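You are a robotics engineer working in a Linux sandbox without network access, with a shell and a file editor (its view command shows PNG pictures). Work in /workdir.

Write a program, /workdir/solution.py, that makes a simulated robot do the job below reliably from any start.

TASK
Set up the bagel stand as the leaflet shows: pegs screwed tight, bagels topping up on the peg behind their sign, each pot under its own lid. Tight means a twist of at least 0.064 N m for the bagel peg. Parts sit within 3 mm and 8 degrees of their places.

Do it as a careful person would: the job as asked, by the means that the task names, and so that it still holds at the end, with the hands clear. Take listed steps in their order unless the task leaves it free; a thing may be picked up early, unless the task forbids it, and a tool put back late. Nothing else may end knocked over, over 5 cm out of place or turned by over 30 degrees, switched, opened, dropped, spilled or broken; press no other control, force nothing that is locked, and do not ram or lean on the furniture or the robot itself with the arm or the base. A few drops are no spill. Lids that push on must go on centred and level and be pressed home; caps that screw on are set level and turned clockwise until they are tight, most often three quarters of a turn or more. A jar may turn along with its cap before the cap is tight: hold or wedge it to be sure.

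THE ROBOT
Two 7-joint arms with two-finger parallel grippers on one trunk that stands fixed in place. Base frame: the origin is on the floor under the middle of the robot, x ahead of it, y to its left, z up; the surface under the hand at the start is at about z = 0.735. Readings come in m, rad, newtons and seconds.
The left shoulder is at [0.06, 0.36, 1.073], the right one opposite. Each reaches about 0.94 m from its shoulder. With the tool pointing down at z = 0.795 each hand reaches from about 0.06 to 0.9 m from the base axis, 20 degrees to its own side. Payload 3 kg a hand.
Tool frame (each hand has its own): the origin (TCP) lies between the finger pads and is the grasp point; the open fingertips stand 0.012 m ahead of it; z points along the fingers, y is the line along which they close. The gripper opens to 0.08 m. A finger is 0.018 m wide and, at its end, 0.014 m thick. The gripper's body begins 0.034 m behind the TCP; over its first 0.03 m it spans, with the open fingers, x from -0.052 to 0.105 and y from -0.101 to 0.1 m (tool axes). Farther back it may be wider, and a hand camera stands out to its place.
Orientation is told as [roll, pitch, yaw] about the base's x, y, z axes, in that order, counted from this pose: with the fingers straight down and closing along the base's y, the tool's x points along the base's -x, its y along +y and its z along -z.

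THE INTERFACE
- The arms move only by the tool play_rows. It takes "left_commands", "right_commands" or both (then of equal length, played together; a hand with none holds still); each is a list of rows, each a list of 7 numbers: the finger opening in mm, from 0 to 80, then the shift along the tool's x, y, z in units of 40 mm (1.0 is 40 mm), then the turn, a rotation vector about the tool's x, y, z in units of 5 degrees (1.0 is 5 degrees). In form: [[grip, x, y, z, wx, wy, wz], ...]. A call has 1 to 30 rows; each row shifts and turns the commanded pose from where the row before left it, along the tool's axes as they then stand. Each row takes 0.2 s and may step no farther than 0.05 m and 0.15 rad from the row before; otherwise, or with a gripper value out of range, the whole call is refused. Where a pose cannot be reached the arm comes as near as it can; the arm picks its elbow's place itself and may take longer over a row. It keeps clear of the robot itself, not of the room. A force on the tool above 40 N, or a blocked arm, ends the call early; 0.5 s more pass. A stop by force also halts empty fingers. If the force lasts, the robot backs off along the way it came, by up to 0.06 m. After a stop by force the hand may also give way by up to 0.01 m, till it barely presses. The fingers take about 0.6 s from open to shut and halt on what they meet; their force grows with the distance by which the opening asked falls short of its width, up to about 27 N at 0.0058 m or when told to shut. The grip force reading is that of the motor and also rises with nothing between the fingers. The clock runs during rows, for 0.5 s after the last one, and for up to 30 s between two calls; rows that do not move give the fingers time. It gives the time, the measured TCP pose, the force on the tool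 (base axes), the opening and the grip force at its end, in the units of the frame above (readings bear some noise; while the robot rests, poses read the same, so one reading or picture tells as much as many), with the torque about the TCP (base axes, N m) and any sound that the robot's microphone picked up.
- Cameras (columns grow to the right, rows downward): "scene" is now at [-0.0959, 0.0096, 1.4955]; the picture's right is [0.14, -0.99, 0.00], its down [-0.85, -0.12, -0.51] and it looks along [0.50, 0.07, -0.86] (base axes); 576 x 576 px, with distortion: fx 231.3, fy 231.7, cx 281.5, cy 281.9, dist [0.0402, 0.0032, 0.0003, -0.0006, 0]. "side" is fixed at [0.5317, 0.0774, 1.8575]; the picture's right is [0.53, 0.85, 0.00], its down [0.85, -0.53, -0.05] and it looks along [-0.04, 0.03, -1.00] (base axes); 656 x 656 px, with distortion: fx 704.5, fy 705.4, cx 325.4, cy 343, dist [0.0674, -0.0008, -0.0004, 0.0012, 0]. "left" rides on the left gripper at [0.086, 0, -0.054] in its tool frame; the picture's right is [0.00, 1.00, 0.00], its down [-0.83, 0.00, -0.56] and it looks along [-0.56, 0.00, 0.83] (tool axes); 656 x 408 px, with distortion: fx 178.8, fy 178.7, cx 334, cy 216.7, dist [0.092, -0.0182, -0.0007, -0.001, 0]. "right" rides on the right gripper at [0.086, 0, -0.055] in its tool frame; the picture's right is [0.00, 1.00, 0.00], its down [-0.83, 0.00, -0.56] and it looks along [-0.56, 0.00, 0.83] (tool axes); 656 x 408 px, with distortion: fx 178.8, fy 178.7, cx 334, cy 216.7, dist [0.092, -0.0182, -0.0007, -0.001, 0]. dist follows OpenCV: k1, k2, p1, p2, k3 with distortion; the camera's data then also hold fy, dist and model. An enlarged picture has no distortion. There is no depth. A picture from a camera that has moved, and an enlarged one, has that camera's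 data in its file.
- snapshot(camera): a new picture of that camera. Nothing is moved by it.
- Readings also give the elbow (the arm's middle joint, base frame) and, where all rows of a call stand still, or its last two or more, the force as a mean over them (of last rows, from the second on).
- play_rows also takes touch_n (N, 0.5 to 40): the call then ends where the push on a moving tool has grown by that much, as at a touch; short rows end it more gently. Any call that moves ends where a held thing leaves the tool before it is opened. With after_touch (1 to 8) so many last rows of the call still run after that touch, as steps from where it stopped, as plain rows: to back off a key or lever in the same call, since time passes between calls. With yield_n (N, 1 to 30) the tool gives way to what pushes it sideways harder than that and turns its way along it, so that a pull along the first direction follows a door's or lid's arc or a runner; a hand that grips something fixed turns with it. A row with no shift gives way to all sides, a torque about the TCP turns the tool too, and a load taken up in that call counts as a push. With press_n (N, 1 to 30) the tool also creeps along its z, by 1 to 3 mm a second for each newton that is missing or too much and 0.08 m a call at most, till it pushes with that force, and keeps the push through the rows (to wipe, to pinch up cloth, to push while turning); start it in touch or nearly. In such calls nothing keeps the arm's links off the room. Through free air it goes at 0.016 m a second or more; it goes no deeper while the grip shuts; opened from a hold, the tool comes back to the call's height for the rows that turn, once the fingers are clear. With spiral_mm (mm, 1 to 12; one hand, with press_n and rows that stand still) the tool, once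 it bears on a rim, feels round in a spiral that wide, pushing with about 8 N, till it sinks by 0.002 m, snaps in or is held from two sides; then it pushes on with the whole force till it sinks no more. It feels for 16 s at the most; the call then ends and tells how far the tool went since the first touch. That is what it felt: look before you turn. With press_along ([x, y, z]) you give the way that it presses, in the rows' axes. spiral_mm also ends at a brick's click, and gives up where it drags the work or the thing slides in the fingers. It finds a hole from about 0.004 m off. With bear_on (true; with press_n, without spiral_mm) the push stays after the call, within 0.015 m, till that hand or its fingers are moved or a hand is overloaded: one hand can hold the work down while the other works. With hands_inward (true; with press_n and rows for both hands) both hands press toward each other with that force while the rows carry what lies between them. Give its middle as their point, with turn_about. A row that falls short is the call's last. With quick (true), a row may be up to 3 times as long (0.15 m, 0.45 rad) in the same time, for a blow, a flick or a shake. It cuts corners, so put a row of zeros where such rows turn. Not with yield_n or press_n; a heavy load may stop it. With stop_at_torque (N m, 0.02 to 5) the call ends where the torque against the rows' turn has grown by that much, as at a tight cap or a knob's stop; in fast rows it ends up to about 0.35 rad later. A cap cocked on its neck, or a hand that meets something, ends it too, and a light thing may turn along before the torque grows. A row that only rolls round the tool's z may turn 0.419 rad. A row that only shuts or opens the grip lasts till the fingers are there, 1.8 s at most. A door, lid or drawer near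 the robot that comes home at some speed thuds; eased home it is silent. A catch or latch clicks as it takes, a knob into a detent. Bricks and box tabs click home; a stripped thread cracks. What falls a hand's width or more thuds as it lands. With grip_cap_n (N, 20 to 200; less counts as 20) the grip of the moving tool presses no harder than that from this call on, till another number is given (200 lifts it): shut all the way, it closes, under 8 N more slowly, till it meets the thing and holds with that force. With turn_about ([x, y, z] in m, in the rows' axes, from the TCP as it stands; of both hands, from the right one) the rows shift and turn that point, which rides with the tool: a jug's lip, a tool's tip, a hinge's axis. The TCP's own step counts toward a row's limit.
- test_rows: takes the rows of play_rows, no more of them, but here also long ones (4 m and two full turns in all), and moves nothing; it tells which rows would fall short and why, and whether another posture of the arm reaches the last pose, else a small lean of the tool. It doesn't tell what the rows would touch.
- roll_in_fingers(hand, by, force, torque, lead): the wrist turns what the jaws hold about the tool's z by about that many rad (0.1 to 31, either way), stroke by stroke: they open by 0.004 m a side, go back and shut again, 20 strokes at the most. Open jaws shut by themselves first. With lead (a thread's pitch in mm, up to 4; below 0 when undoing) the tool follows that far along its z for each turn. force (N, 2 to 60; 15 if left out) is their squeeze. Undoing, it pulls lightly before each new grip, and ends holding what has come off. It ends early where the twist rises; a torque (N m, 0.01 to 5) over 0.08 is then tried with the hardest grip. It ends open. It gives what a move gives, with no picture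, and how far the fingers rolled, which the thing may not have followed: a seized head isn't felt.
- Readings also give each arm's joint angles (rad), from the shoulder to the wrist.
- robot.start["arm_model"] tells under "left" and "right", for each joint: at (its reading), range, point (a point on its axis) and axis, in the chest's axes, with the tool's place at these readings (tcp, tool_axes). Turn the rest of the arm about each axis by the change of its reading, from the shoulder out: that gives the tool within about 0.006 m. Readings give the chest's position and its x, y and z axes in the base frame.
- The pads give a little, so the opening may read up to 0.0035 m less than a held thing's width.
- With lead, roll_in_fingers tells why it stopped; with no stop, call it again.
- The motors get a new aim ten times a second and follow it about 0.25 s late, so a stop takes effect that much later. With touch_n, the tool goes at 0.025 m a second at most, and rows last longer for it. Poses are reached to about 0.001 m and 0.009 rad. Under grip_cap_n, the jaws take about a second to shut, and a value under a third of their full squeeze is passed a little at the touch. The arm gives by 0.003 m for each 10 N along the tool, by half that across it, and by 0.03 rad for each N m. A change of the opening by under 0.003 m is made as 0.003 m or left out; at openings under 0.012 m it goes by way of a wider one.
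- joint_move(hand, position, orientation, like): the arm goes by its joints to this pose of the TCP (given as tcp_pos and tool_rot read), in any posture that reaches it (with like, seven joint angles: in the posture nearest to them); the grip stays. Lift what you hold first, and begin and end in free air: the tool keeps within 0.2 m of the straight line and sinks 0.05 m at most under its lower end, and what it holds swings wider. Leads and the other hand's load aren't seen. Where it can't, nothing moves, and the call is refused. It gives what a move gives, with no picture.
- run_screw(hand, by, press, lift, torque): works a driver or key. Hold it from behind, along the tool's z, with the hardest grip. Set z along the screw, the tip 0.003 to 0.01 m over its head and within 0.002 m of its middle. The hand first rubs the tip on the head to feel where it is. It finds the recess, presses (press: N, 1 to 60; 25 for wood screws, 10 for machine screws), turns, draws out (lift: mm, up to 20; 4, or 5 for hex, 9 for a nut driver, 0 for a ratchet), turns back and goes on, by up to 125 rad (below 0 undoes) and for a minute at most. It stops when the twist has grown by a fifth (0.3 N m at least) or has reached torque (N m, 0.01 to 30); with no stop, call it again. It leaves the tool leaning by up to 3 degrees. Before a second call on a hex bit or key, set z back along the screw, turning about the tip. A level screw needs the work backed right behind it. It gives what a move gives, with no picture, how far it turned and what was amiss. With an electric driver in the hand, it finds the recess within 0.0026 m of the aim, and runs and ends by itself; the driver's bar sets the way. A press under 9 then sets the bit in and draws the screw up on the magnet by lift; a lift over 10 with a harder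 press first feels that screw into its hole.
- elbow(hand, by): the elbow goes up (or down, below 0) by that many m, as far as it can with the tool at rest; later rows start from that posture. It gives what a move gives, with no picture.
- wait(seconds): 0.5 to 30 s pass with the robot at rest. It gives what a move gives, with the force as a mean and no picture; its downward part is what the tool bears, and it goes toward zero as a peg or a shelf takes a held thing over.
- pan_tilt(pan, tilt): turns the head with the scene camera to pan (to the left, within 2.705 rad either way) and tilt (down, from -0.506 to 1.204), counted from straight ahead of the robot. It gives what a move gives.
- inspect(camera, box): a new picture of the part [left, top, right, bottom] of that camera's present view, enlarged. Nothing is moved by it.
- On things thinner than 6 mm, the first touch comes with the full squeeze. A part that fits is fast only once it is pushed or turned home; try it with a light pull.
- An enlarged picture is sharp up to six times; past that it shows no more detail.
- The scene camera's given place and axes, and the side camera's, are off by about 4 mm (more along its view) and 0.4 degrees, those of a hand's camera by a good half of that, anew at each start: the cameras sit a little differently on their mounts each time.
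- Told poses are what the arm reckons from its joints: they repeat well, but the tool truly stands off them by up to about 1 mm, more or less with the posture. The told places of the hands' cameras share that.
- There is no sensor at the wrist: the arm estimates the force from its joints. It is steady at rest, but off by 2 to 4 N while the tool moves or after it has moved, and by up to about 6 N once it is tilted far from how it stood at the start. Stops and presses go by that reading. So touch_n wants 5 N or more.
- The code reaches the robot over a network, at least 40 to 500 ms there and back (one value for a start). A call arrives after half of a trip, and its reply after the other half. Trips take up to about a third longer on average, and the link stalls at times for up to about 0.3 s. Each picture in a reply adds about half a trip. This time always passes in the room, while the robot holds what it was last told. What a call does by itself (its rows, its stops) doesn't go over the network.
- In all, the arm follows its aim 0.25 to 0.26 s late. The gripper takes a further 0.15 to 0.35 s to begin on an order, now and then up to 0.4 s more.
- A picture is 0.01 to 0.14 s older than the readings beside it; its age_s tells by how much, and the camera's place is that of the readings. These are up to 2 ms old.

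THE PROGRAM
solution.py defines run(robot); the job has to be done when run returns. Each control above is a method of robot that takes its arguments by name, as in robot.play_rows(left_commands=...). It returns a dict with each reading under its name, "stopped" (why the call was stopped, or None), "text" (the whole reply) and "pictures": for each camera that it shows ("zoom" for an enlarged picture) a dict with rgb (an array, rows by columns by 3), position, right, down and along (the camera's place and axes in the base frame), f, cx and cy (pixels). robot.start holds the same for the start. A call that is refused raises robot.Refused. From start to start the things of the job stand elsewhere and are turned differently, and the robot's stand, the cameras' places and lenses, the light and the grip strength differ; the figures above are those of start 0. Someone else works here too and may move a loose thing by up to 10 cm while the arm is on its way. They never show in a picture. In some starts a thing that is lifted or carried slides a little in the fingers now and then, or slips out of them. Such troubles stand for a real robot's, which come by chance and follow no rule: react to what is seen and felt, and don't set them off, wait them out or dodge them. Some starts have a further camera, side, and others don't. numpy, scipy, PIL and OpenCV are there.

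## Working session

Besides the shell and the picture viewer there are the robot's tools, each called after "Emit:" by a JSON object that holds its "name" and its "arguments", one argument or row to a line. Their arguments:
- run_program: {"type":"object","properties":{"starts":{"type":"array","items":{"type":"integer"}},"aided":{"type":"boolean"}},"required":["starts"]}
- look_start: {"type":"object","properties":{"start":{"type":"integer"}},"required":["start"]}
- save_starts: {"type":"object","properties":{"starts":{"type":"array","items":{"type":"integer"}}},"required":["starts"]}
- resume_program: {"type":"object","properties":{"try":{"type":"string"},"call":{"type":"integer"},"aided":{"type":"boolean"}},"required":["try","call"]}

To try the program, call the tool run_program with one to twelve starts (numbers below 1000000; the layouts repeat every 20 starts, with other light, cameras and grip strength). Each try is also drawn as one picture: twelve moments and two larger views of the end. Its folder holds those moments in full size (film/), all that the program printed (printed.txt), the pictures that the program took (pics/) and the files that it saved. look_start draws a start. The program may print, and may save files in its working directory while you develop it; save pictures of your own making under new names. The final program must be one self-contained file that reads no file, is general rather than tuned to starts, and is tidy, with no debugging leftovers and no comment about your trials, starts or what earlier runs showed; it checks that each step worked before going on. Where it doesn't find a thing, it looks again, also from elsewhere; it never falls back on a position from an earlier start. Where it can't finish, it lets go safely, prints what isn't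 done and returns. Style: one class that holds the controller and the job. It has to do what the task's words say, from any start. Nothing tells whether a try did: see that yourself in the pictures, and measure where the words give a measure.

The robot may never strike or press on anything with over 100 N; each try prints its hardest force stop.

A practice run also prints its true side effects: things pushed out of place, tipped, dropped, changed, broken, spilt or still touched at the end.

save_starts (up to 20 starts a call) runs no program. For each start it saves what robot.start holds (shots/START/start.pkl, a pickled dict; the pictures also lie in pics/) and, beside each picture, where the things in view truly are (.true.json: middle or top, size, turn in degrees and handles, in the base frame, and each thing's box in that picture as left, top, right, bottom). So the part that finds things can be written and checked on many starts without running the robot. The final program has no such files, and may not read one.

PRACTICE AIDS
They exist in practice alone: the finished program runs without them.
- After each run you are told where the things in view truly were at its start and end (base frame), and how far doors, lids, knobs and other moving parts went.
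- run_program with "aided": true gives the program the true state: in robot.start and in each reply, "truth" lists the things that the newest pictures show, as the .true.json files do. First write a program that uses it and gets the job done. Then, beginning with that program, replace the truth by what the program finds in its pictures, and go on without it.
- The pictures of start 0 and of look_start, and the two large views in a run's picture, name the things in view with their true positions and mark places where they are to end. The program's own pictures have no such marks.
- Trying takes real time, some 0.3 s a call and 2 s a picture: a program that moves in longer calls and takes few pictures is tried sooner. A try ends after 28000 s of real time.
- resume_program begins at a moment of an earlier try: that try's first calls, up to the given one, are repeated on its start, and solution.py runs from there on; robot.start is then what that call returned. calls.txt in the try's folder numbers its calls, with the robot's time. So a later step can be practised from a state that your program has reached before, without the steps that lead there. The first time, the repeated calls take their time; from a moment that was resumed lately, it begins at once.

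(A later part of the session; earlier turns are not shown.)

```bash
cd /workdir && wc -l dev/*.py && cat b.sh && cat dev/job.py
```

```text
    68 dev/arm.py
    59 dev/base0.py
    48 dev/dbg.py
    15 dev/e1.py
    22 dev/fake.py
   136 dev/find.py
   144 dev/geo.py
   721 dev/job.py
   585 dev/job_v1.py
    12 dev/leaf.py
    42 dev/stats.py
    59 dev/t.py
     9 dev/t1.py
    23 dev/t10.py
    25 dev/t11.py
    13 dev/t12.py
     8 dev/t13.py
    20 dev/t14.py
    22 dev/t15.py
     8 dev/t16.py
     6 dev/t2.py
     7 dev/t3.py
    14 dev/t4.py
    24 dev/t5.py
    13 dev/t6.py
    12 dev/t7.py
    15 dev/t8.py
    14 dev/t9.py
    31 dev/u.py
   186 dev/vis.py
    11 dev/x1.py
    13 dev/x2.py
    23 dev/x3.py
    25 dev/x4.py
    12 dev/x5.py
    30 dev/x6.py
     7 dev/xa.py
  2482 total
#!/bin/bash
# b.sh extra...  -> solution.py
cd /workdir; cat dev/geo.py dev/vis.py dev/find.py dev/arm.py dev/job.py "$@" > solution.py; python -c "import ast;ast.parse(open('/workdir/solution.py').read())"


# ---------------------------------------------------------------- the job

FLAVOURS = ("sesame", "poppy", "onion")
POT_COLOURS = ("blue", "green")
SLOT_DEPTH, WELL_DEPTH = 7, 7

# The ways to hold each kind of thing: the hand's turn against it (degrees), its width there and the
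# height of the fingertips over its foot (mm).
GRIPS = {"peg": [(0, 13, 69)], "bagel": [(0, 60, 5)], "sign": [(90, 50, 20), (90, 50, 25), (0, 10, 20)],
         "pot": [(0, 48, 17)], "lid": [(0, 15, 13)]}
TILTS = (0, -12, 12, -22, 22, -32, 32, -42)
BAGEL_GRIP = 56 * MM  # holds a bagel with about 4 N
GRIP_CAP = 32  # N; the pads then slip on a peg's shaft before its thread can strip
PEG_TORQUE = 0.1
ROOMY = 12 * MM


def new_thing(kind, colour, pose=None):
    return Record(kind=kind, shape=SHAPES[kind], colour=colour, pose=pose, flavour=None, rough=True, placed=False)


def middle_of(thing):
    return apply(thing.pose, thing.shape.height / 2 * UP)


def top_of(thing):
    return apply(thing.pose, thing.shape.hull)[:, 2].max()


def is_close(pose, other, shift, turn):
    return length(pose[:3, 3] - other[:3, 3]) < shift and length(spin_of(pose[:3, :3].T @ other[:3, :3])) < turn


def table_grid(xs, ys):
    return np.dstack(np.meshgrid(xs, ys, TABLE)).reshape(-1, 3)


def resting_turns(kind):
    if kind == "leaflet":
        return [spin(yaw * DEG * UP) @ spin([58.5 * DEG, 0, 0]) for yaw in range(-130, -49, 8)]
    span = {"board": 180, "sign": 180, "tray": 90}.get(kind, 1)
    return [spin(yaw * DEG * UP) for yaw in range(0, span, 15)]


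def grasps_of(kind, tilt):
    """The tool's poses in a thing's own frame, with the thing's width between the fingers."""
    rise = 12 * np.cos(tilt) + 7 * abs(np.sin(tilt))
    return [(tool_pose((tips + rise) * MM * UP, turn * DEG, tilt), width * MM) for turn, width, tips in GRIPS[kind]]


class BagelStand:
    """The controller of both arms and the cameras, and the job that they do."""

    def __init__(self, robot):
        self.robot, self.state = robot, robot.start
        self.opening = {hand: 80 * MM for hand in SIDES}
        self.cameras = {}
        for name in ("scene", *SIDES):
            picture = robot.start["pictures"][name]
            mount = inverse(self.tool(name)) @ self.camera_pose(picture)
            self.cameras[name] = Record(lens=picture, told=mount, mount=mount, table=None)
        self.leaflet, self.board, self.tray = (new_thing(kind, kind) for kind in FIXTURES)
        self.parts = ([new_thing("bagel", "dough") for _ in range(9)]
                      + [new_thing(kind, colour) for kind in ("pot", "lid") for colour in POT_COLOURS]
                      + [new_thing("peg", "beech") for _ in range(3)]
                      + [new_thing("sign", flavour) for flavour in FLAVOURS])
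        self.table = self.outline = self.bare = self.load = self.busy_hand = None
        self.beyond_reach = []
        self.steps = self.make_steps()
        self.troubles = (RuntimeError, robot.Refused)

    # ------------------------------------------------------------ moving

    def note(self, *words):
        pass

    def report(self, text):
        print(text)

    def call(self, control, **arguments):
        reply = getattr(self.robot, control)(**arguments)
        if "left_tcp_pos" in reply:
            self.state = reply
            if self.load:
                self.load.thing.pose = self.tool(self.load.hand) @ inverse(self.load.grasp)
        return reply

    def tool(self, hand):
        if hand not in SIDES:
            return np.eye(4)
        return frame(Rotation.from_euler("xyz", self.state[hand + "_tool_rot"]).as_matrix() @ DOWN,
                     self.state[hand + "_tcp_pos"])

    def move(self, hand, poses, pace=0.048, **options):
        """Takes the hand through the poses; returns why it was stopped, if it was."""
        if self.load and self.load.hand == hand:
            pace = min(pace, 0.032)
        while True:
            rows = make_rows(self.tool(hand), poses[:24], self.opening[hand], pace)
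            for first in range(0, len(rows), 30):
                stopped = self.call("play_rows", **{hand + "_commands": rows[first:first + 30]}, **options)["stopped"]
                if stopped:
                    return stopped
            poses = poses[24:]
            if not poses:
                return None

    def move_freely(self, hand, poses):
        stopped = self.move(hand, poses)
        if stopped:
            raise RuntimeError(f"the {hand} hand was stopped: {stopped}")
        if length(self.tool(hand)[:3, 3] - poses[-1][:3, 3]) > 10 * MM:
            self.beyond_reach.append((hand, poses[-1]))
            raise RuntimeError(f"the {hand} hand fell short")

    def settle(self, hand, pose):
        for _ in range(3):
            self.move_freely(hand, [pose])
            self.note("settle", (self.tool(hand)[:3, 3] - pose[:3, 3]) / MM)
            if length(self.tool(hand)[:2, 3] - pose[:2, 3]) < 0.3 * MM:
                return

    def set_fingers(self, hand, opening):
        self.opening[hand] = min(opening, 80 * MM)
        self.call("play_rows", **{hand + "_commands": [[self.opening[hand] / MM, 0, 0, 0, 0, 0, 0]]}, grip_cap_n=GRIP_CAP)

    def travel(self, hand, goal):
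        """Takes the hand and its load to the goal, no higher than it takes to pass well over everything."""
        pieces, points = hand_pieces(self.opening[hand]), self.obstacles()
        if self.load and self.load.hand == hand:
            hull = self.load.thing.shape.hull
            box = np.array(np.meshgrid(*zip(hull.min(0), hull.max(0)))).reshape(3, -1).T
            pieces.append(convex(apply(inverse(self.load.grasp), box)))
        path = swing(hand, self.tool(hand), goal)
        ends = [clearance(hand, pose, pieces, points, TABLE) for pose in (path[0], goal)]
        margins = np.full(len(path), 20 * MM)
        for index, pose in enumerate(path):
            for end, gap in zip((path[0], goal), ends):
                margins[index] = min(margins[index], gap - MM + length(pose[:3, 3] - end[:3, 3]) / 5)
        heights = []
        for pose, margin in zip(path, margins):
            while pose[2, 3] < 1.1 and clearance(hand, pose, pieces, points, TABLE) < margin:
                pose = shifted(pose, 10 * MM * UP)
            heights.append(pose[2, 3])
        needed = np.pad(np.where(heights > np.array([pose[2, 3] for pose in path]), heights, 0), 1)
        heights = np.max([heights, needed[:-2], needed[2:]], axis=0)
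        heights = np.minimum(np.maximum.accumulate(heights), np.maximum.accumulate(heights[::-1])[::-1])
        raised = [shifted(pose, (height - pose[2, 3]) * UP) for pose, height in zip(path, heights)]
        self.move_freely(hand, [pose for pose in raised[:1] if pose[2, 3] > path[0][2, 3]] + raised[1:]
                         + [goal] * int(raised[-1][2, 3] > goal[2, 3] + MM))

    def rest(self, hand):
        if length(self.tool(hand)[:3, 3] - REST[hand][:3, 3]) > 0.02:
            self.travel(hand, REST[hand])

    def make_way_for(self, hand):
        self.busy_hand = hand
        self.rest("left" if hand == "right" else "right")

    def reaches(self, hand, tool):
        """Asks the arm itself whether it can get to this pose."""
        path = swing(hand, self.tool(hand), shifted(tool, 0.08 * UP))
        rows = make_rows(self.tool(hand), path[1::3] + [path[-1], tool], self.opening[hand], 1.0, 1.0)
        text = self.call("test_rows", **{hand + "_commands": rows})["text"]
        if "every row is in reach" in text:
            return True
        self.note("BEYOND", hand, tool[:3, 3], text[:150])
        self.beyond_reach.append((hand, tool))
        return False

    # ------------------------------------------------------------ seeing

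    @staticmethod
    def camera_pose(picture):
        axes = np.array([picture["right"], picture["down"], picture["along"]]).T
        return frame(Rotation.from_matrix(axes).as_matrix(), picture["position"])

    def look(self, name, point, radius):
        """An enlarged picture of what lies within the radius of a point."""
        camera = self.cameras[name]
        size = np.array(camera.lens["rgb"].shape[1::-1])
        local = apply(inverse(self.tool(name) @ camera.mount), point)
        half = np.clip(camera.lens["f"] * radius / length(local) / size[0], 1 / 12, 1 / 2) * size
        middle = camera.lens["f"] * local[:2] / max(local[2], 0.01) + [camera.lens["cx"], camera.lens["cy"]]
        middle = np.clip(middle, half, size - half)
        picture = self.call("inspect", camera=name,
                            box=np.r_[middle - half, middle + half].astype(int).tolist())["pictures"]["zoom"]
        tool = self.camera_pose(picture) @ inverse(camera.told)
        view = Record(image=np.log(cv2.GaussianBlur(picture["rgb"].astype(np.float32), (0, 0), 0.8) + 12),
                      pose=tool @ camera.mount, tool=tool, focal=picture["f"],
                      centre=np.array([picture["cx"], picture["cy"]]), maps={}, table=self.outline,
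                      fingers=hand_pieces(self.state[name + "_gripper_width"])[:7] if name in SIDES else [])
        if camera.table is not None:
            view.tones = tones(view.image) - camera.table
        return view

    def learn_table_tone(self, name, views, points):
        self.cameras[name].table = commonest_tone(views, points)
        for view in views:
            view.tones = tones(view.image) - self.cameras[name].table

    def things(self, *but):
        return [thing for thing in (self.leaflet, self.board, self.tray, *self.parts)
                if thing.pose is not None and not any(thing is other for other in but)]

    def around(self, thing):
        return [other for other in self.things(thing, self.tray)
                if other.kind in FIXTURES or length(middle_of(other) - middle_of(thing)) < 0.25]

    def support(self, points):
        """The height of the table, the tray or the board under these points."""
        heights = np.full(points.shape[:-1], TABLE)
        for base in (self.tray, self.board):
            if base.pose is not None:
                over = (np.abs(apply(inverse(base.pose), points)) < base.shape.hull.max(0))[..., :2].all(-1)
                heights[over] = TABLE + base.shape.height
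        return heights

    def spots(self, step, centre=None, radius=None):
        """A grid of points on the table: all over it, or round a centre."""
        low, high = (self.table.corners.min(0), self.table.corners.max(0)) if centre is None else (
            centre - radius, centre + radius)
        grid = table_grid(np.arange(low[0], high[0], step), np.arange(low[1], high[1], step))
        return grid[distance_to_pieces([self.table], grid) < 0]

    def locate(self, views, thing, radius=None):
        """Finds a thing by its colour and edges: within the radius of where it was, or anywhere on the table."""
        step = 20 * MM if thing.kind in FIXTURES else 6 * MM
        spots = self.spots(step) if radius is None else self.spots(step, middle_of(thing), radius)
        if thing.kind not in FIXTURES:
            spots[:, 2] = self.support(spots)
        found = []
        for view in views:
            seen = spots[in_picture(view, project(view, spots))]
            if len(seen):
                evidence = evidence_for(view, thing, self.things(thing))
                found.append((view, *best_match(view, thing, evidence, resting_turns(thing.kind), seen, step)))
        view, pose, match = max(found, key=lambda entry: entry[2], default=(None, None, 0))
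        if match < 0.1:
            return False
        trials = []
        for turn in (0, np.pi) if thing.kind == "board" else (0,):
            trial = new_thing(thing.kind, thing.colour, pose @ upright((0, 0, 0), turn))
            others = [other for other in self.around(trial) if other is not thing]
            share = fit_edges([view], trial, others, [step, step, 0.3 * MM], [0, 0, 5 * DEG], step)
            trials.append((share, trial.pose))
        share, pose = max(trials, key=lambda entry: entry[0])
        self.note("locate", thing.kind, thing.colour, float(match), float(share), pose[:3, 3])
        if share < (0.45 if match > (0.2 if thing.kind in FIXTURES else 0.3) else 0.8):
            return False
        thing.pose, thing.rough = pose, not view.fingers
        return True

    def survey(self):
        """Finds the table and all that is on it with the head's camera."""
        for hand in SIDES:
            self.move_freely(hand, [shifted(self.tool(hand), (REST[hand][2, 3] - self.tool(hand)[2, 3]) * UP)])
            self.rest(hand)
        wide = self.look("scene", np.array([0.6, 0.17, TABLE]), 0.75)
        ahead = table_grid(np.linspace(0.45, 0.9, 25), np.linspace(-0.4, 0.8, 50))
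        self.learn_table_tone("scene", [wide], ahead)
        green = cv2.morphologyEx((likeness(wide, "table") > 0.5).astype(np.uint8), cv2.MORPH_OPEN, np.ones((3, 3)))
        outline = max(cv2.findContours(green, cv2.RETR_EXTERNAL, cv2.CHAIN_APPROX_SIMPLE)[0], key=cv2.contourArea)
        corners = cv2.approxPolyDP(cv2.convexHull(outline), 2, True)[:, 0].astype(float)
        self.outline = wide.table = on_level(wide, corners, TABLE)
        self.table = convex(np.vstack([self.outline - UP, self.outline + UP]))
        spots = self.spots(15 * MM)
        self.bare = spots[sample(cv2.erode(green, np.ones((7, 7))), project(wide, spots)[None])[0] > 0]
        for fixture in (self.leaflet, self.board, self.tray):
            self.locate([wide], fixture)
        views = [self.look("scene", np.array([0.58, y, TABLE]), 0.38) for y in (-0.13, 0.2, 0.52)]
        for part in self.parts:
            self.locate(views, part)
        for bagel in self.parts[:9]:
            for view in views if bagel.pose is not None else ():
                bagel.flavour = topping_of(view, bagel, self.around(bagel)) or bagel.flavour
        return wide, views

    def vantage(self, hand, point, height, twist):
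        """A free pose in reach from which the hand's camera sees the point, with the wrist turned so."""
        inward = unit((SHOULDERS[hand] - point) * [1, 1, 0])
< truncated lines 326-482 >
..., 0.08))]

    def plan(self, thing, step):
        """How to bring a thing to its place: at once, or by way of a spot from where that can be done."""
        picks = self.holds(thing, self.site(thing, thing.pose), 8 * MM)
        goal = self.board.pose @ step.release
        puts = self.holds(thing, self.site(thing, goal), 4 * MM, TILTS[:1] if thing.kind == "peg" else TILTS)
        best = self.best_transfer(picks, puts)
        best.via = None
        for spot in self.free_spots(thing, goal[:3, 3])[:24:3] if best.merit < -10 and picks and puts else ():
            for turn in resting_turns(thing.kind)[::2]:
                site = self.site(thing, frame(turn, spot))
                halts = self.holds(thing, site, 8 * MM)
                plan = self.best_transfer(picks, halts)
                plan.merit += self.best_transfer(halts, puts).merit - 3
                if plan.merit > best.merit:
                    best, plan.via = plan, site.pose
            if best.merit > -10:
                break
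        best.thing = thing
        return best

    # ------------------------------------------------------------ handling

    def choose(self, things, step):
        """The best plan for one of these things that the arm can follow."""
        for _ in range(8):
            plan = max((self.plan(thing, step) for thing in things), key=lambda plan: plan.merit)
            if plan.merit == -np.inf:
                break
            self.make_way_for(plan.pick.hand)
            if self.reaches(plan.pick.hand, plan.pick.tool) and self.reaches(plan.put.hand, plan.put.tool):
                return plan
        raise RuntimeError("no hand can bring it to its place")

    def fetch(self, step):
        """Takes up a thing for this step; returns the plan for it."""
        plan = self.choose(self.candidates(step), step)
        thing = plan.thing
        for _ in range(5):
            hand, tool = plan.pick.hand, plan.pick.tool
            self.note("plan", hand, float(plan.merit), "via", None if plan.via is None else plan.via[:2, 3], "pick", tool[:3, 3], twist_of(hand, tool) / DEG, np.arcsin(-tool[2, 0]) / DEG,
                      "put", plan.put.tool[:3, 3], twist_of(hand, plan.put.tool) / DEG)
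            self.opening[hand] = plan.pick.width + 16 * MM
            clear = top_of(thing) + 14 * MM - tool[2, 3]
            self.travel(hand, shifted(tool, (clear + 55 * MM) * UP))
            view = self.look(hand, middle_of(thing), 0.18)
            self.refresh(view)
            if not (self.locate([view], thing, 0.012) or self.locate([view], thing, 0.13)):
                thing.pose = None
                raise RuntimeError("it is not where it was")
            self.read_toppings(view)
            if step.label not in (thing.colour, thing.flavour):
                raise RuntimeError("that one has another topping")
            plan = self.choose([thing], step)
            if plan.pick.hand == hand and is_close(plan.pick.tool, tool, 15 * MM, 20 * DEG) and self.take(plan, clear):
                return plan
        raise RuntimeError("it could not be taken")

    def take(self, plan, clear):
        """From above a thing: looks once more from close by, then goes down, grips it and lifts it."""
        hand, thing, tool = plan.pick.hand, plan.thing, plan.pick.tool
        grip = apply(inverse(thing.pose), tool[:3, 3])
        self.opening[hand] = plan.pick.width + 16 * MM
        self.move_freely(hand, [shifted(tool, (clear + 6 * MM) * UP)])
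        seen = self.locate([self.look(hand, middle_of(thing), 0.085)], thing, 0.006)
        if not seen or length(apply(thing.pose, grip) - tool[:3, 3]) > 5 * MM:
            self.move_freely(hand, [shifted(self.tool(hand), 50 * MM * UP)])
            return False
        tool = frame(tool[:3, :3], apply(thing.pose, grip))
        if self.move(hand, [shifted(tool, clear * UP), tool], touch_n=6):
            raise RuntimeError("the fingers met something on their way down")
        grasp = inverse(thing.pose) @ self.tool(hand)
        self.load = Record(hand=hand, thing=thing, width=plan.pick.width, grasp=grasp, taken=grasp, source=thing.pose)
        self.set_fingers(hand, BAGEL_GRIP if thing.kind == "bagel" else 0)
        self.note("grip", self.state[hand + "_gripper_width"] / MM, self.state[hand + "_gripper_force"], (self.tool(hand)[:3, 3] - tool[:3, 3]) / MM)
        if not self.is_holding():
            raise RuntimeError("the fingers missed it")
        self.move_freely(hand, [shifted(self.tool(hand), 20 * MM * UP)])
        self.check_load(self.look(hand, middle_of(thing), 0.085))
        return True

    def is_holding(self):
        width, force = (self.state[self.load.hand + reading] for reading in ("_gripper_width", "_gripper_force"))
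        return -6 * MM < width - self.load.width < 2.5 * MM and force > 1.2

    def check_load(self, view):
        """Makes sure that the load is still held, and well enough to be put in its place."""
        if not self.is_holding():
            raise RuntimeError("it slipped out of the fingers")
        lean = 3 * DEG if self.load.thing.kind == "peg" else 10 * DEG
        if not (self.measure_load(view) and is_close(self.load.grasp, self.load.taken, 5 * MM, 25 * DEG)
                and length(self.load.grasp[2, :3] - self.load.taken[2, :3]) < lean):
            raise RuntimeError("it slid in the fingers")

    def tool_for(self, goal):
        """The tool's pose that brings the load to the goal with the least turn."""
        thing = self.load.thing
        turn = wrap(2 * (yaw_of(thing.pose) - yaw_of(goal))) / 2 if thing.kind == "sign" else 0
        return upright(goal[:3, 3], yaw_of(thing.pose) - turn) @ self.load.grasp

    def let_go(self):
        """Opens the fingers and draws the hand up and clear."""
        hand, thing, width = self.load.hand, self.load.thing, self.load.width
        self.load = None
        self.set_fingers(hand, max(width, self.state[hand + "_gripper_width"]) + 8 * MM)
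        tool = self.tool(hand)
        self.move(hand, [shifted(tool, max(top_of(thing) + 45 * MM - tool[2, 3], 45 * MM) * UP)])

    def set_down(self, spot):
        """Stands the load on the table, in about this pose."""
        hand, thing = self.load.hand, self.load.thing
        tool = spot @ self.load.taken
        self.travel(hand, shifted(tool, 20 * MM * UP))
        if self.is_holding() and self.measure_load(self.look(hand, middle_of(thing), 0.085)):
            level, site = self.tool_for(spot), self.site(thing, spot)
            if clearance(hand, level, hand_pieces(self.load.width + 8 * MM), site.points, site.floor) > 2 * MM:
                tool = level
        self.move(hand, [shifted(tool, max(self.tool(hand)[2, 3] - tool[2, 3], 8 * MM) * UP),
                         shifted(tool, -0.5 * MM * UP)], touch_n=5)
        thing.pose = upright(np.r_[thing.pose[:2, 3], spot[2, 3]], yaw_of(thing.pose))
        self.let_go()

    def aim(self, step):
        """Measures the load and the board in one picture; returns the tool's pose that joins them."""
        entry = apply(self.board.pose, step.release[:3, 3] + step.depth * UP)
        view = self.look(self.load.hand, (entry + middle_of(self.load.thing)) / 2, 0.12)
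        self.check_load(view)
        return self.tool_for(self.measure_board(view, entry) @ step.release)

    def insert(self, plan, step):
        """Lowers the load into its place."""
        hand = self.load.hand
        self.travel(hand, shifted(plan.put.tool, (step.depth + 22 * MM) * UP))
        for _ in range(4):
            tool = self.aim(step)
            self.settle(hand, shifted(tool, (step.depth + 6 * MM) * UP))
            tool = self.aim(step)
            self.settle(hand, shifted(tool, (step.depth + 3 * MM) * UP))
            self.note("entry", (self.tool(hand)[:3, 3] - tool[:3, 3]) / MM, spin_of(self.tool(hand)[:3, :3] @ tool[:3, :3].T) / DEG)
            stopped = self.move(hand, [shifted(tool, -step.beyond * UP)], pace=0.004, touch_n=5)
            self.note("seated", bool(stopped), (self.tool(hand)[:3, 3] - tool[:3, 3]) / MM, np.array(self.state[hand + "_force"]))
            if not self.is_holding():
                raise RuntimeError("it slipped out of the fingers")
            short = self.tool(hand)[2, 3] - tool[2, 3]
            if short < (step.depth - MM if step.kind in ("peg", "lid") else 2.5 * MM):
                return
            self.move_freely(hand, [shifted(self.tool(hand), (step.depth + 15 * MM - short) * UP)])
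        raise RuntimeError("it does not go into its place")

    def screw(self, hand):
        """Turns the peg on its stud till the twist rises at once, then once more with the fingers shut hard."""
        for _ in range(7):
            reply = self.call("roll_in_fingers", hand=hand, by=12, torque=PEG_TORQUE, lead=1.0)
            self.note("roll", self.tool(hand)[:3, 3], reply["fingers rolled"], reply["strokes"])
            if reply["stopped"] and reply["fingers rolled"] < 2:
                break
        else:
            raise RuntimeError("it does not get tight")
        ahead = np.clip(twist_of(hand, self.tool(hand)) + 2.3, 0, 1.6)
        self.move_freely(hand, [self.tool(hand) @ upright((0, 0, 0), ahead - 1.6)])
        self.set_fingers(hand, 0)
        self.call("play_rows", **{hand + "_commands": [[0, 0, 0, 0, 0, 0, 0.1 / (5 * DEG)]] * 16})

    def press(self, hand):
        before = self.tool(hand)[2, 3]
        self.call("play_rows", **{hand + "_commands": [[self.opening[hand] / MM, 0, 0, 0, 0, 0, 0]] * 8}, press_n=15,
                  press_along=(-self.tool(hand)[2, :3]).tolist())
        self.note("pressed", (self.tool(hand)[2, 3] - before) / MM, np.array(self.state[hand + "_force"]))

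    def sits_in_place(self, hand, thing, step):
        """Looks at a thing that was put in its place."""
        thing.pose = self.board.pose @ step.place
        view = self.look(hand, middle_of(thing), 0.12)
        thing.pose = goal = self.measure_board(view, middle_of(thing)) @ step.place
        share = fit_edges([view], thing, self.around(thing), [2 * MM, 2 * MM, 3 * MM], [2 * DEG] * 3, 6 * MM)
        offset = inverse(goal) @ thing.pose
        self.note("placed", step.name, float(share), *map(float, match_of(view, thing, self.things(thing))), offset[:3, 3] / MM, spin_of(offset[:3, :3]) / DEG)
        thing.pose = goal
        return True

    # ------------------------------------------------------------ the steps

    @staticmethod
    def make_steps():
        def step(kind, label, place, rise, depth, drop=0, after=None):
            return Record(kind=kind, label=label, name=f"{label} {kind}", depth=depth * MM, after=after, thing=None,
                          place=upright(place + rise * MM * UP), release=upright(place + (rise + drop) * MM * UP),
                          beyond=0 if kind == "bagel" else 2 * MM)

        steps = [step("peg", "beech", stud, 0, 8) for stud in STUDS]
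        for rise in (13, 33, 53):
            drop = max(48 - rise, 0.5)
            steps += [step("bagel", flavour, stud, rise, 95 - rise - drop, drop, below)
                      for flavour, stud, below in zip(FLAVOURS, STUDS, steps[-3:])]
        steps += [step("sign", flavour, slot, -SLOT_DEPTH, SLOT_DEPTH) for flavour, slot in zip(FLAVOURS, SLOTS)]
        steps += [step("pot", colour, well, -WELL_DEPTH, WELL_DEPTH) for colour, well in zip(POT_COLOURS, WELLS)]
        return steps + [step("lid", colour, well, 28 - WELL_DEPTH, 6, after=pot)
                        for colour, well, pot in zip(POT_COLOURS, WELLS, steps[-2:])]

    def candidates(self, step):
        return [thing for thing in self.loose() if thing.pose is not None and thing.kind == step.kind
                and step.label in (thing.colour, thing.flavour)]

    def search(self, step):
        """Looks for a thing for this step all over the table, with the hands' cameras."""
        points = self.spots(0.2)
        if step.kind == "bagel":
            points = np.vstack([middle_of(self.tray), points])
        for point in points:
            hand = "left" if point[1] > 0.1 else "right"
            self.make_way_for(hand)
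            self.travel(hand, self.vantage(hand, point, 0.2, SIDES[hand] * 45 * DEG))
            view = self.look(hand, point, 0.25)
            self.refresh(view)
            self.read_toppings(view)
            if self.candidates(step):
                return
        raise RuntimeError("it is nowhere to be seen")

    def do_step(self, step):
        if not self.candidates(step):
            self.search(step)
        for _ in range(4):
            plan = self.fetch(step)
            if plan.via is None:
                break
            self.set_down(plan.put.tool @ inverse(self.load.taken))
        else:
            raise RuntimeError("it cannot be brought nearer")
        hand, thing = plan.pick.hand, plan.thing
        self.insert(plan, step)
        if step.kind == "peg":
            self.screw(hand)
        if step.kind == "lid":
            self.press(hand)
        self.let_go()
        thing.placed = True
        if not self.sits_in_place(hand, thing, step):
            thing.placed = False
            raise RuntimeError("it does not sit in its place")
        step.thing = thing

    def recover(self):
        """Puts back what the hand still holds, and draws the hand clear."""
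        try:
            if self.load and self.is_holding():
                self.set_down(self.load.source)
        except self.troubles:
            if self.load and self.is_holding():
                tool = self.tool(self.load.hand)
                self.move(self.load.hand, [shifted(tool, (TABLE + 15 * MM - tool[2, 3]) * UP)], touch_n=5)
        if self.load:
            thing, spot = self.load.thing, self.load.thing.pose[:3, 3]
            thing.pose = upright(np.r_[spot[:2], self.support(spot[None])], yaw_of(thing.pose))
            self.let_go()
        elif self.busy_hand:
            tool = self.tool(self.busy_hand)
            self.move(self.busy_hand, [shifted(tool, max(TABLE + 0.14 - tool[2, 3], 0) * UP)])

    def attempt(self, name, action, *arguments):
        for _ in range(6):
            try:
                return action(*arguments)
            except self.troubles as trouble:
                self.report(f"{name}: {trouble}")
                self.recover()

    def work(self):
        self.attempt("survey", self.survey)
        for hand in SIDES:
            self.attempt("board", self.calibrate, hand)
        self.carry_on()

    def carry_on(self):
        for step in self.steps:
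            if not step.thing and (step.after is None or step.after.thing):
                self.attempt(step.name, self.do_step, step)
        for hand in SIDES:
            self.attempt("hands clear", self.rest, hand)
        missing = [step.name for step in self.steps if not step.thing]
        self.report("not done: " + ", ".join(missing) if missing else "the bagel stand is set up")
```

```bash
cd /workdir && sed -n 305,485p dev/job.py
```

```text
                              [0, 0, 2 * DEG], reach, mount=[3 * MM] * 3 + [0.4 * DEG, 0.4 * DEG, 0])
        self.cameras[hand].mount = inverse(views[0].tool) @ views[0].pose
        return share, views

    def loose(self):
        return [part for part in self.parts if not part.placed and not (self.load and self.load.thing is part)]

    def refresh(self, view):
        """Brings the loose things in a hand's picture up to date."""
        strayed = []
        for thing in self.loose():
            if thing.pose is None:
                strayed.append(thing)
                continue
            match, sight = match_of(view, thing, self.things(thing))
            if sight > 0.6 and (thing.rough or match < 0.5) and not self.locate([view], thing, 0.02):
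                strayed.append(thing)
        for thing in strayed:
            self.locate([view], thing, None if thing.pose is None else 0.13)

    def read_toppings(self, view):
        for bagel in self.loose():
            if bagel.kind == "bagel" and bagel.pose is not None:
                bagel.flavour = topping_of(view, bagel, self.around(bagel)) or bagel.flavour

    def move_board(self, pose):
        """Notes a new pose of the board; what is set up on it goes along."""
        pose = upright(np.r_[pose[:2, 3], TABLE], yaw_of(pose))
        for part in self.parts:
            if part.placed:
                part.pose = pose @ inverse(self.board.pose) @ part.pose
        self.board.pose = pose

    def measure_board(self, view, near):
        """The board's pose as this picture shows it round a point."""
        trial = new_thing("board", "board", self.board.pose)
        share = fit_edges([view], trial, self.around(self.board), [2 * MM, 2 * MM, 0.7 * MM],
                          [0.1 * DEG, 0.1 * DEG, 0.6 * DEG], 3 * MM, near)
        self.note("board", float(share), (trial.pose[:3, 3] - self.board.pose[:3, 3]) / MM, (yaw_of(trial.pose) - yaw_of(self.board.pose)) / DEG)
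        if share < 0.55:
            self.board.rough = True
            raise RuntimeError("the board is not where it was")
        self.move_board(trial.pose)
        return trial.pose

    def measure_load(self, view):
        """Finds how the held thing sits in the fingers, where it may have slid or swung; False if that fails."""
        load, thing, others = self.load, self.load.thing, self.around(self.load.thing)
        if len(visible_edges(view, thing, others)[0]) < 0.75 * len(visible_edges(view, thing, [])[0]):
            self.note("load hidden")
            return True
        starts = [view.tool @ inverse(load.grasp)]
        evidence, best = evidence_for(view, thing, self.things(thing)), 0
        for pitch in np.arange(-40, 41, 5) * DEG:
            pose = view.tool @ frame(spin([0, pitch, 0])) @ inverse(load.grasp)
            slides = np.array([(x, 0, z) for x in range(-12, 13, 3) for z in range(-9, 25, 3)]) * MM
            origins = pose[:3, 3] + slides @ view.tool[:3, :3].T
            totals = agreement(view, thing.shape, evidence, pose[:3, :3], origins)[0]
            if totals.max() > best:
                best, starts[1:] = totals.max(), [frame(pose[:3, :3], origins[totals.argmax()])]
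        trials = []
        for start, doubt in zip(starts, (0.4 * MM, 2 * MM)):
            thing.pose = start
            for reach in (5 * MM, 2 * MM):
                share = fit_edges([view], thing, others, [doubt, doubt, 2 * MM], [2 * DEG] * 3, reach,
                                  pivot=view.tool[:3, 3])
            trials.append((share - 0.1 * len(trials), thing.pose))
        share, pose = max(trials, key=lambda trial: trial[0])
        thing.pose = pose
        self.note("load", *[float(t[0]) for t in trials], float(match_of(view, thing, self.things(thing))[0]), (inverse(view.tool) @ pose @ load.taken)[:3, 3] / MM, spin_of((inverse(view.tool) @ pose @ load.taken)[:3, :3]) / DEG)
        if share > 0.45:
            load.grasp = inverse(pose) @ view.tool
        thing.pose = view.tool @ inverse(load.grasp)
        return share > 0.45

    # ------------------------------------------------------------ planning

    def obstacles(self, *but):
        held = [self.load.thing] if self.load else []
        points = np.vstack([np.zeros((0, 3))] + [apply(thing.pose, thing.shape.cloud)
                                                 for thing in self.things(self.tray, *held, *but)])
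        return points[points[:, 2] > TABLE + 5 * MM]

    def site(self, thing, pose):
        """A pose of a thing, with what the hand has to keep clear of there."""
        floor = self.support(pose[None, :3, 3])[0]
        under = [other for other in self.parts if other.placed and length(other.pose[:2, 3] - pose[:2, 3]) < 10 * MM]
        points = self.obstacles(thing, *under)
        return Record(pose=pose, floor=floor,
                      points=points[(length(points[:, :2] - pose[:2, 3]) < 0.33) & (points[:, 2] > floor + MM)])

    def best_tool(self, hand, kind, site, grasp, opening):
        """The merit (zero at best) and the pose of the tool that holds a thing at a site with the most room."""
        pieces, twist, choices = hand_pieces(opening), twist_of(hand, self.tool(hand)), []
        for turn in range(0, 360, 180 if kind == "sign" else 15):
            tool = site.pose @ upright((0, 0, 0), turn * DEG) @ grasp
            if in_reach(hand, tool) and in_reach(hand, shifted(tool, 0.08 * UP)) and not any(
                    hand == other and np.allclose(tool[:2], pose[:2], atol=0.02) for other, pose in self.beyond_reach):
                strain = max(length(wrist_of(hand, tool)) - 0.685, 0) / 0.01 + (twist_of(hand, tool) / 2.4) ** 8
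                choices.append((strain + abs(twist_of(hand, tool) - twist) / 1.5 + (1 + tool[2, 2]) * 25, tool))
        best = (-np.inf, None)
        for cost, tool in sorted(choices, key=lambda choice: choice[0]):
            if -cost > best[0]:
                room = clearance(hand, tool, pieces, site.points, site.floor)
                eye = apply(tool, self.cameras[hand].mount[:3, 3]) + 15 * MM * UP
                merit = -cost - 15 * max(1 - room / ROOMY, 0) ** 2 - 5 * (not in_sight(eye, site.pose[:3, 3], site.points))
                if room > 1.5 * MM and merit > best[0]:
                    best = (merit, tool)
        return best

    def holds(self, thing, site, room, tilts=TILTS):
        """For each hand and grasp that can be used at a site: its merit, its tool pose and the thing's width."""
        found = {}
        for hand in SIDES:
            for tilt in tilts:
                for index, (grasp, width) in enumerate(grasps_of(thing.kind, tilt * DEG)):
                    merit, tool = self.best_tool(hand, thing.kind, site, grasp, width + 2 * room)
                    if tool is not None:
                        found[hand, tilt, index] = Record(merit=merit - index / 4, hand=hand, tool=tool, width=width)
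        return found

    def best_transfer(self, picks, puts):
        plans = [Record(merit=pick.merit + puts[key].merit - (pick.hand != self.busy_hand), pick=pick, put=puts[key])
                 for key, pick in picks.items() if key in puts]
        return max(plans, key=lambda plan: plan.merit, default=Record(merit=-np.inf))

    def free_spots(self, thing, towards):
        """Bare places on the table with room for the thing, those on the way to a point first."""
        spots = self.spots(25 * MM)
        spots = spots[(distance_to_pieces([self.table], spots) < -50 * MM)
                      & np.all([length((spots - shoulder)[:, :2]) < 0.77 for shoulder in SHOULDERS.values()], axis=0)]
        points = np.vstack([self.obstacles(thing), apply(self.tray.pose, self.tray.shape.cloud)])
        room = cKDTree(points[:, :2]).query(spots[:, :2])[0]
        spots, room = spots[room > 45 * MM], room[room > 45 * MM]
        detour = length(spots - middle_of(thing)) + length(spots - towards) / 2
        return spots[np.argsort(detour - 6 * np.minimum(room, 0.08))]

    def plan(self, thing, step):
        """How to bring a thing to its place: at once, or by way of a spot from where that can be done."""
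        picks = self.holds(thing, self.site(thing, thing.pose), 8 * MM)
        goal = self.board.pose @ step.release
        puts = self.holds(thing, self.site(thing, goal), 4 * MM, TILTS[:1] if thing.kind == "peg" else TILTS)
        best = self.best_transfer(picks, puts)
        best.via = None
        for spot in self.free_spots(thing, goal[:3, 3])[:24:3] if best.merit < -10 and picks and puts else ():
            for turn in resting_turns(thing.kind)[::2]:
                site = self.site(thing, frame(turn, spot))
                halts = self.holds(thing, site, 8 * MM)
                plan = self.best_transfer(picks, halts)
                plan.merit += self.best_transfer(halts, puts).merit - 3
                if plan.merit > best.merit:
                    best, plan.via = plan, site.pose
            if best.merit > -10:
                break
        best.thing = thing
        return best

    # ------------------------------------------------------------ handling

    def choose(self, things, step):
        """The best plan for one of these things that the arm can follow."""
        for _ in range(8):
            plan = max((self.plan(thing, step) for thing in things), key=lambda plan: plan.merit)
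            if plan.merit == -np.inf:
                break
            self.make_way_for(plan.pick.hand)
            if self.reaches(plan.pick.hand, plan.pick.tool) and self.reaches(plan.put.hand, plan.put.tool):
                return plan
        raise RuntimeError("no hand can bring it to its place")

    def fetch(self, step):
        """Takes up a thing for this step; returns the plan for it."""
        plan = self.choose(self.candidates(step), step)
        thing = plan.thing
        for _ in range(5):
            hand, tool = plan.pick.hand, plan.pick.tool
            self.note("plan", hand, float(plan.merit), "via", None if plan.via is None else plan.via[:2, 3], "pick", tool[:3, 3], twist_of(hand, tool) / DEG, np.arcsin(-tool[2, 0]) / DEG,
                      "put", plan.put.tool[:3, 3], twist_of(hand, plan.put.tool) / DEG)
            self.opening[hand] = plan.pick.width + 16 * MM
            clear = top_of(thing) + 14 * MM - tool[2, 3]
            self.travel(hand, shifted(tool, (clear + 55 * MM) * UP))
```

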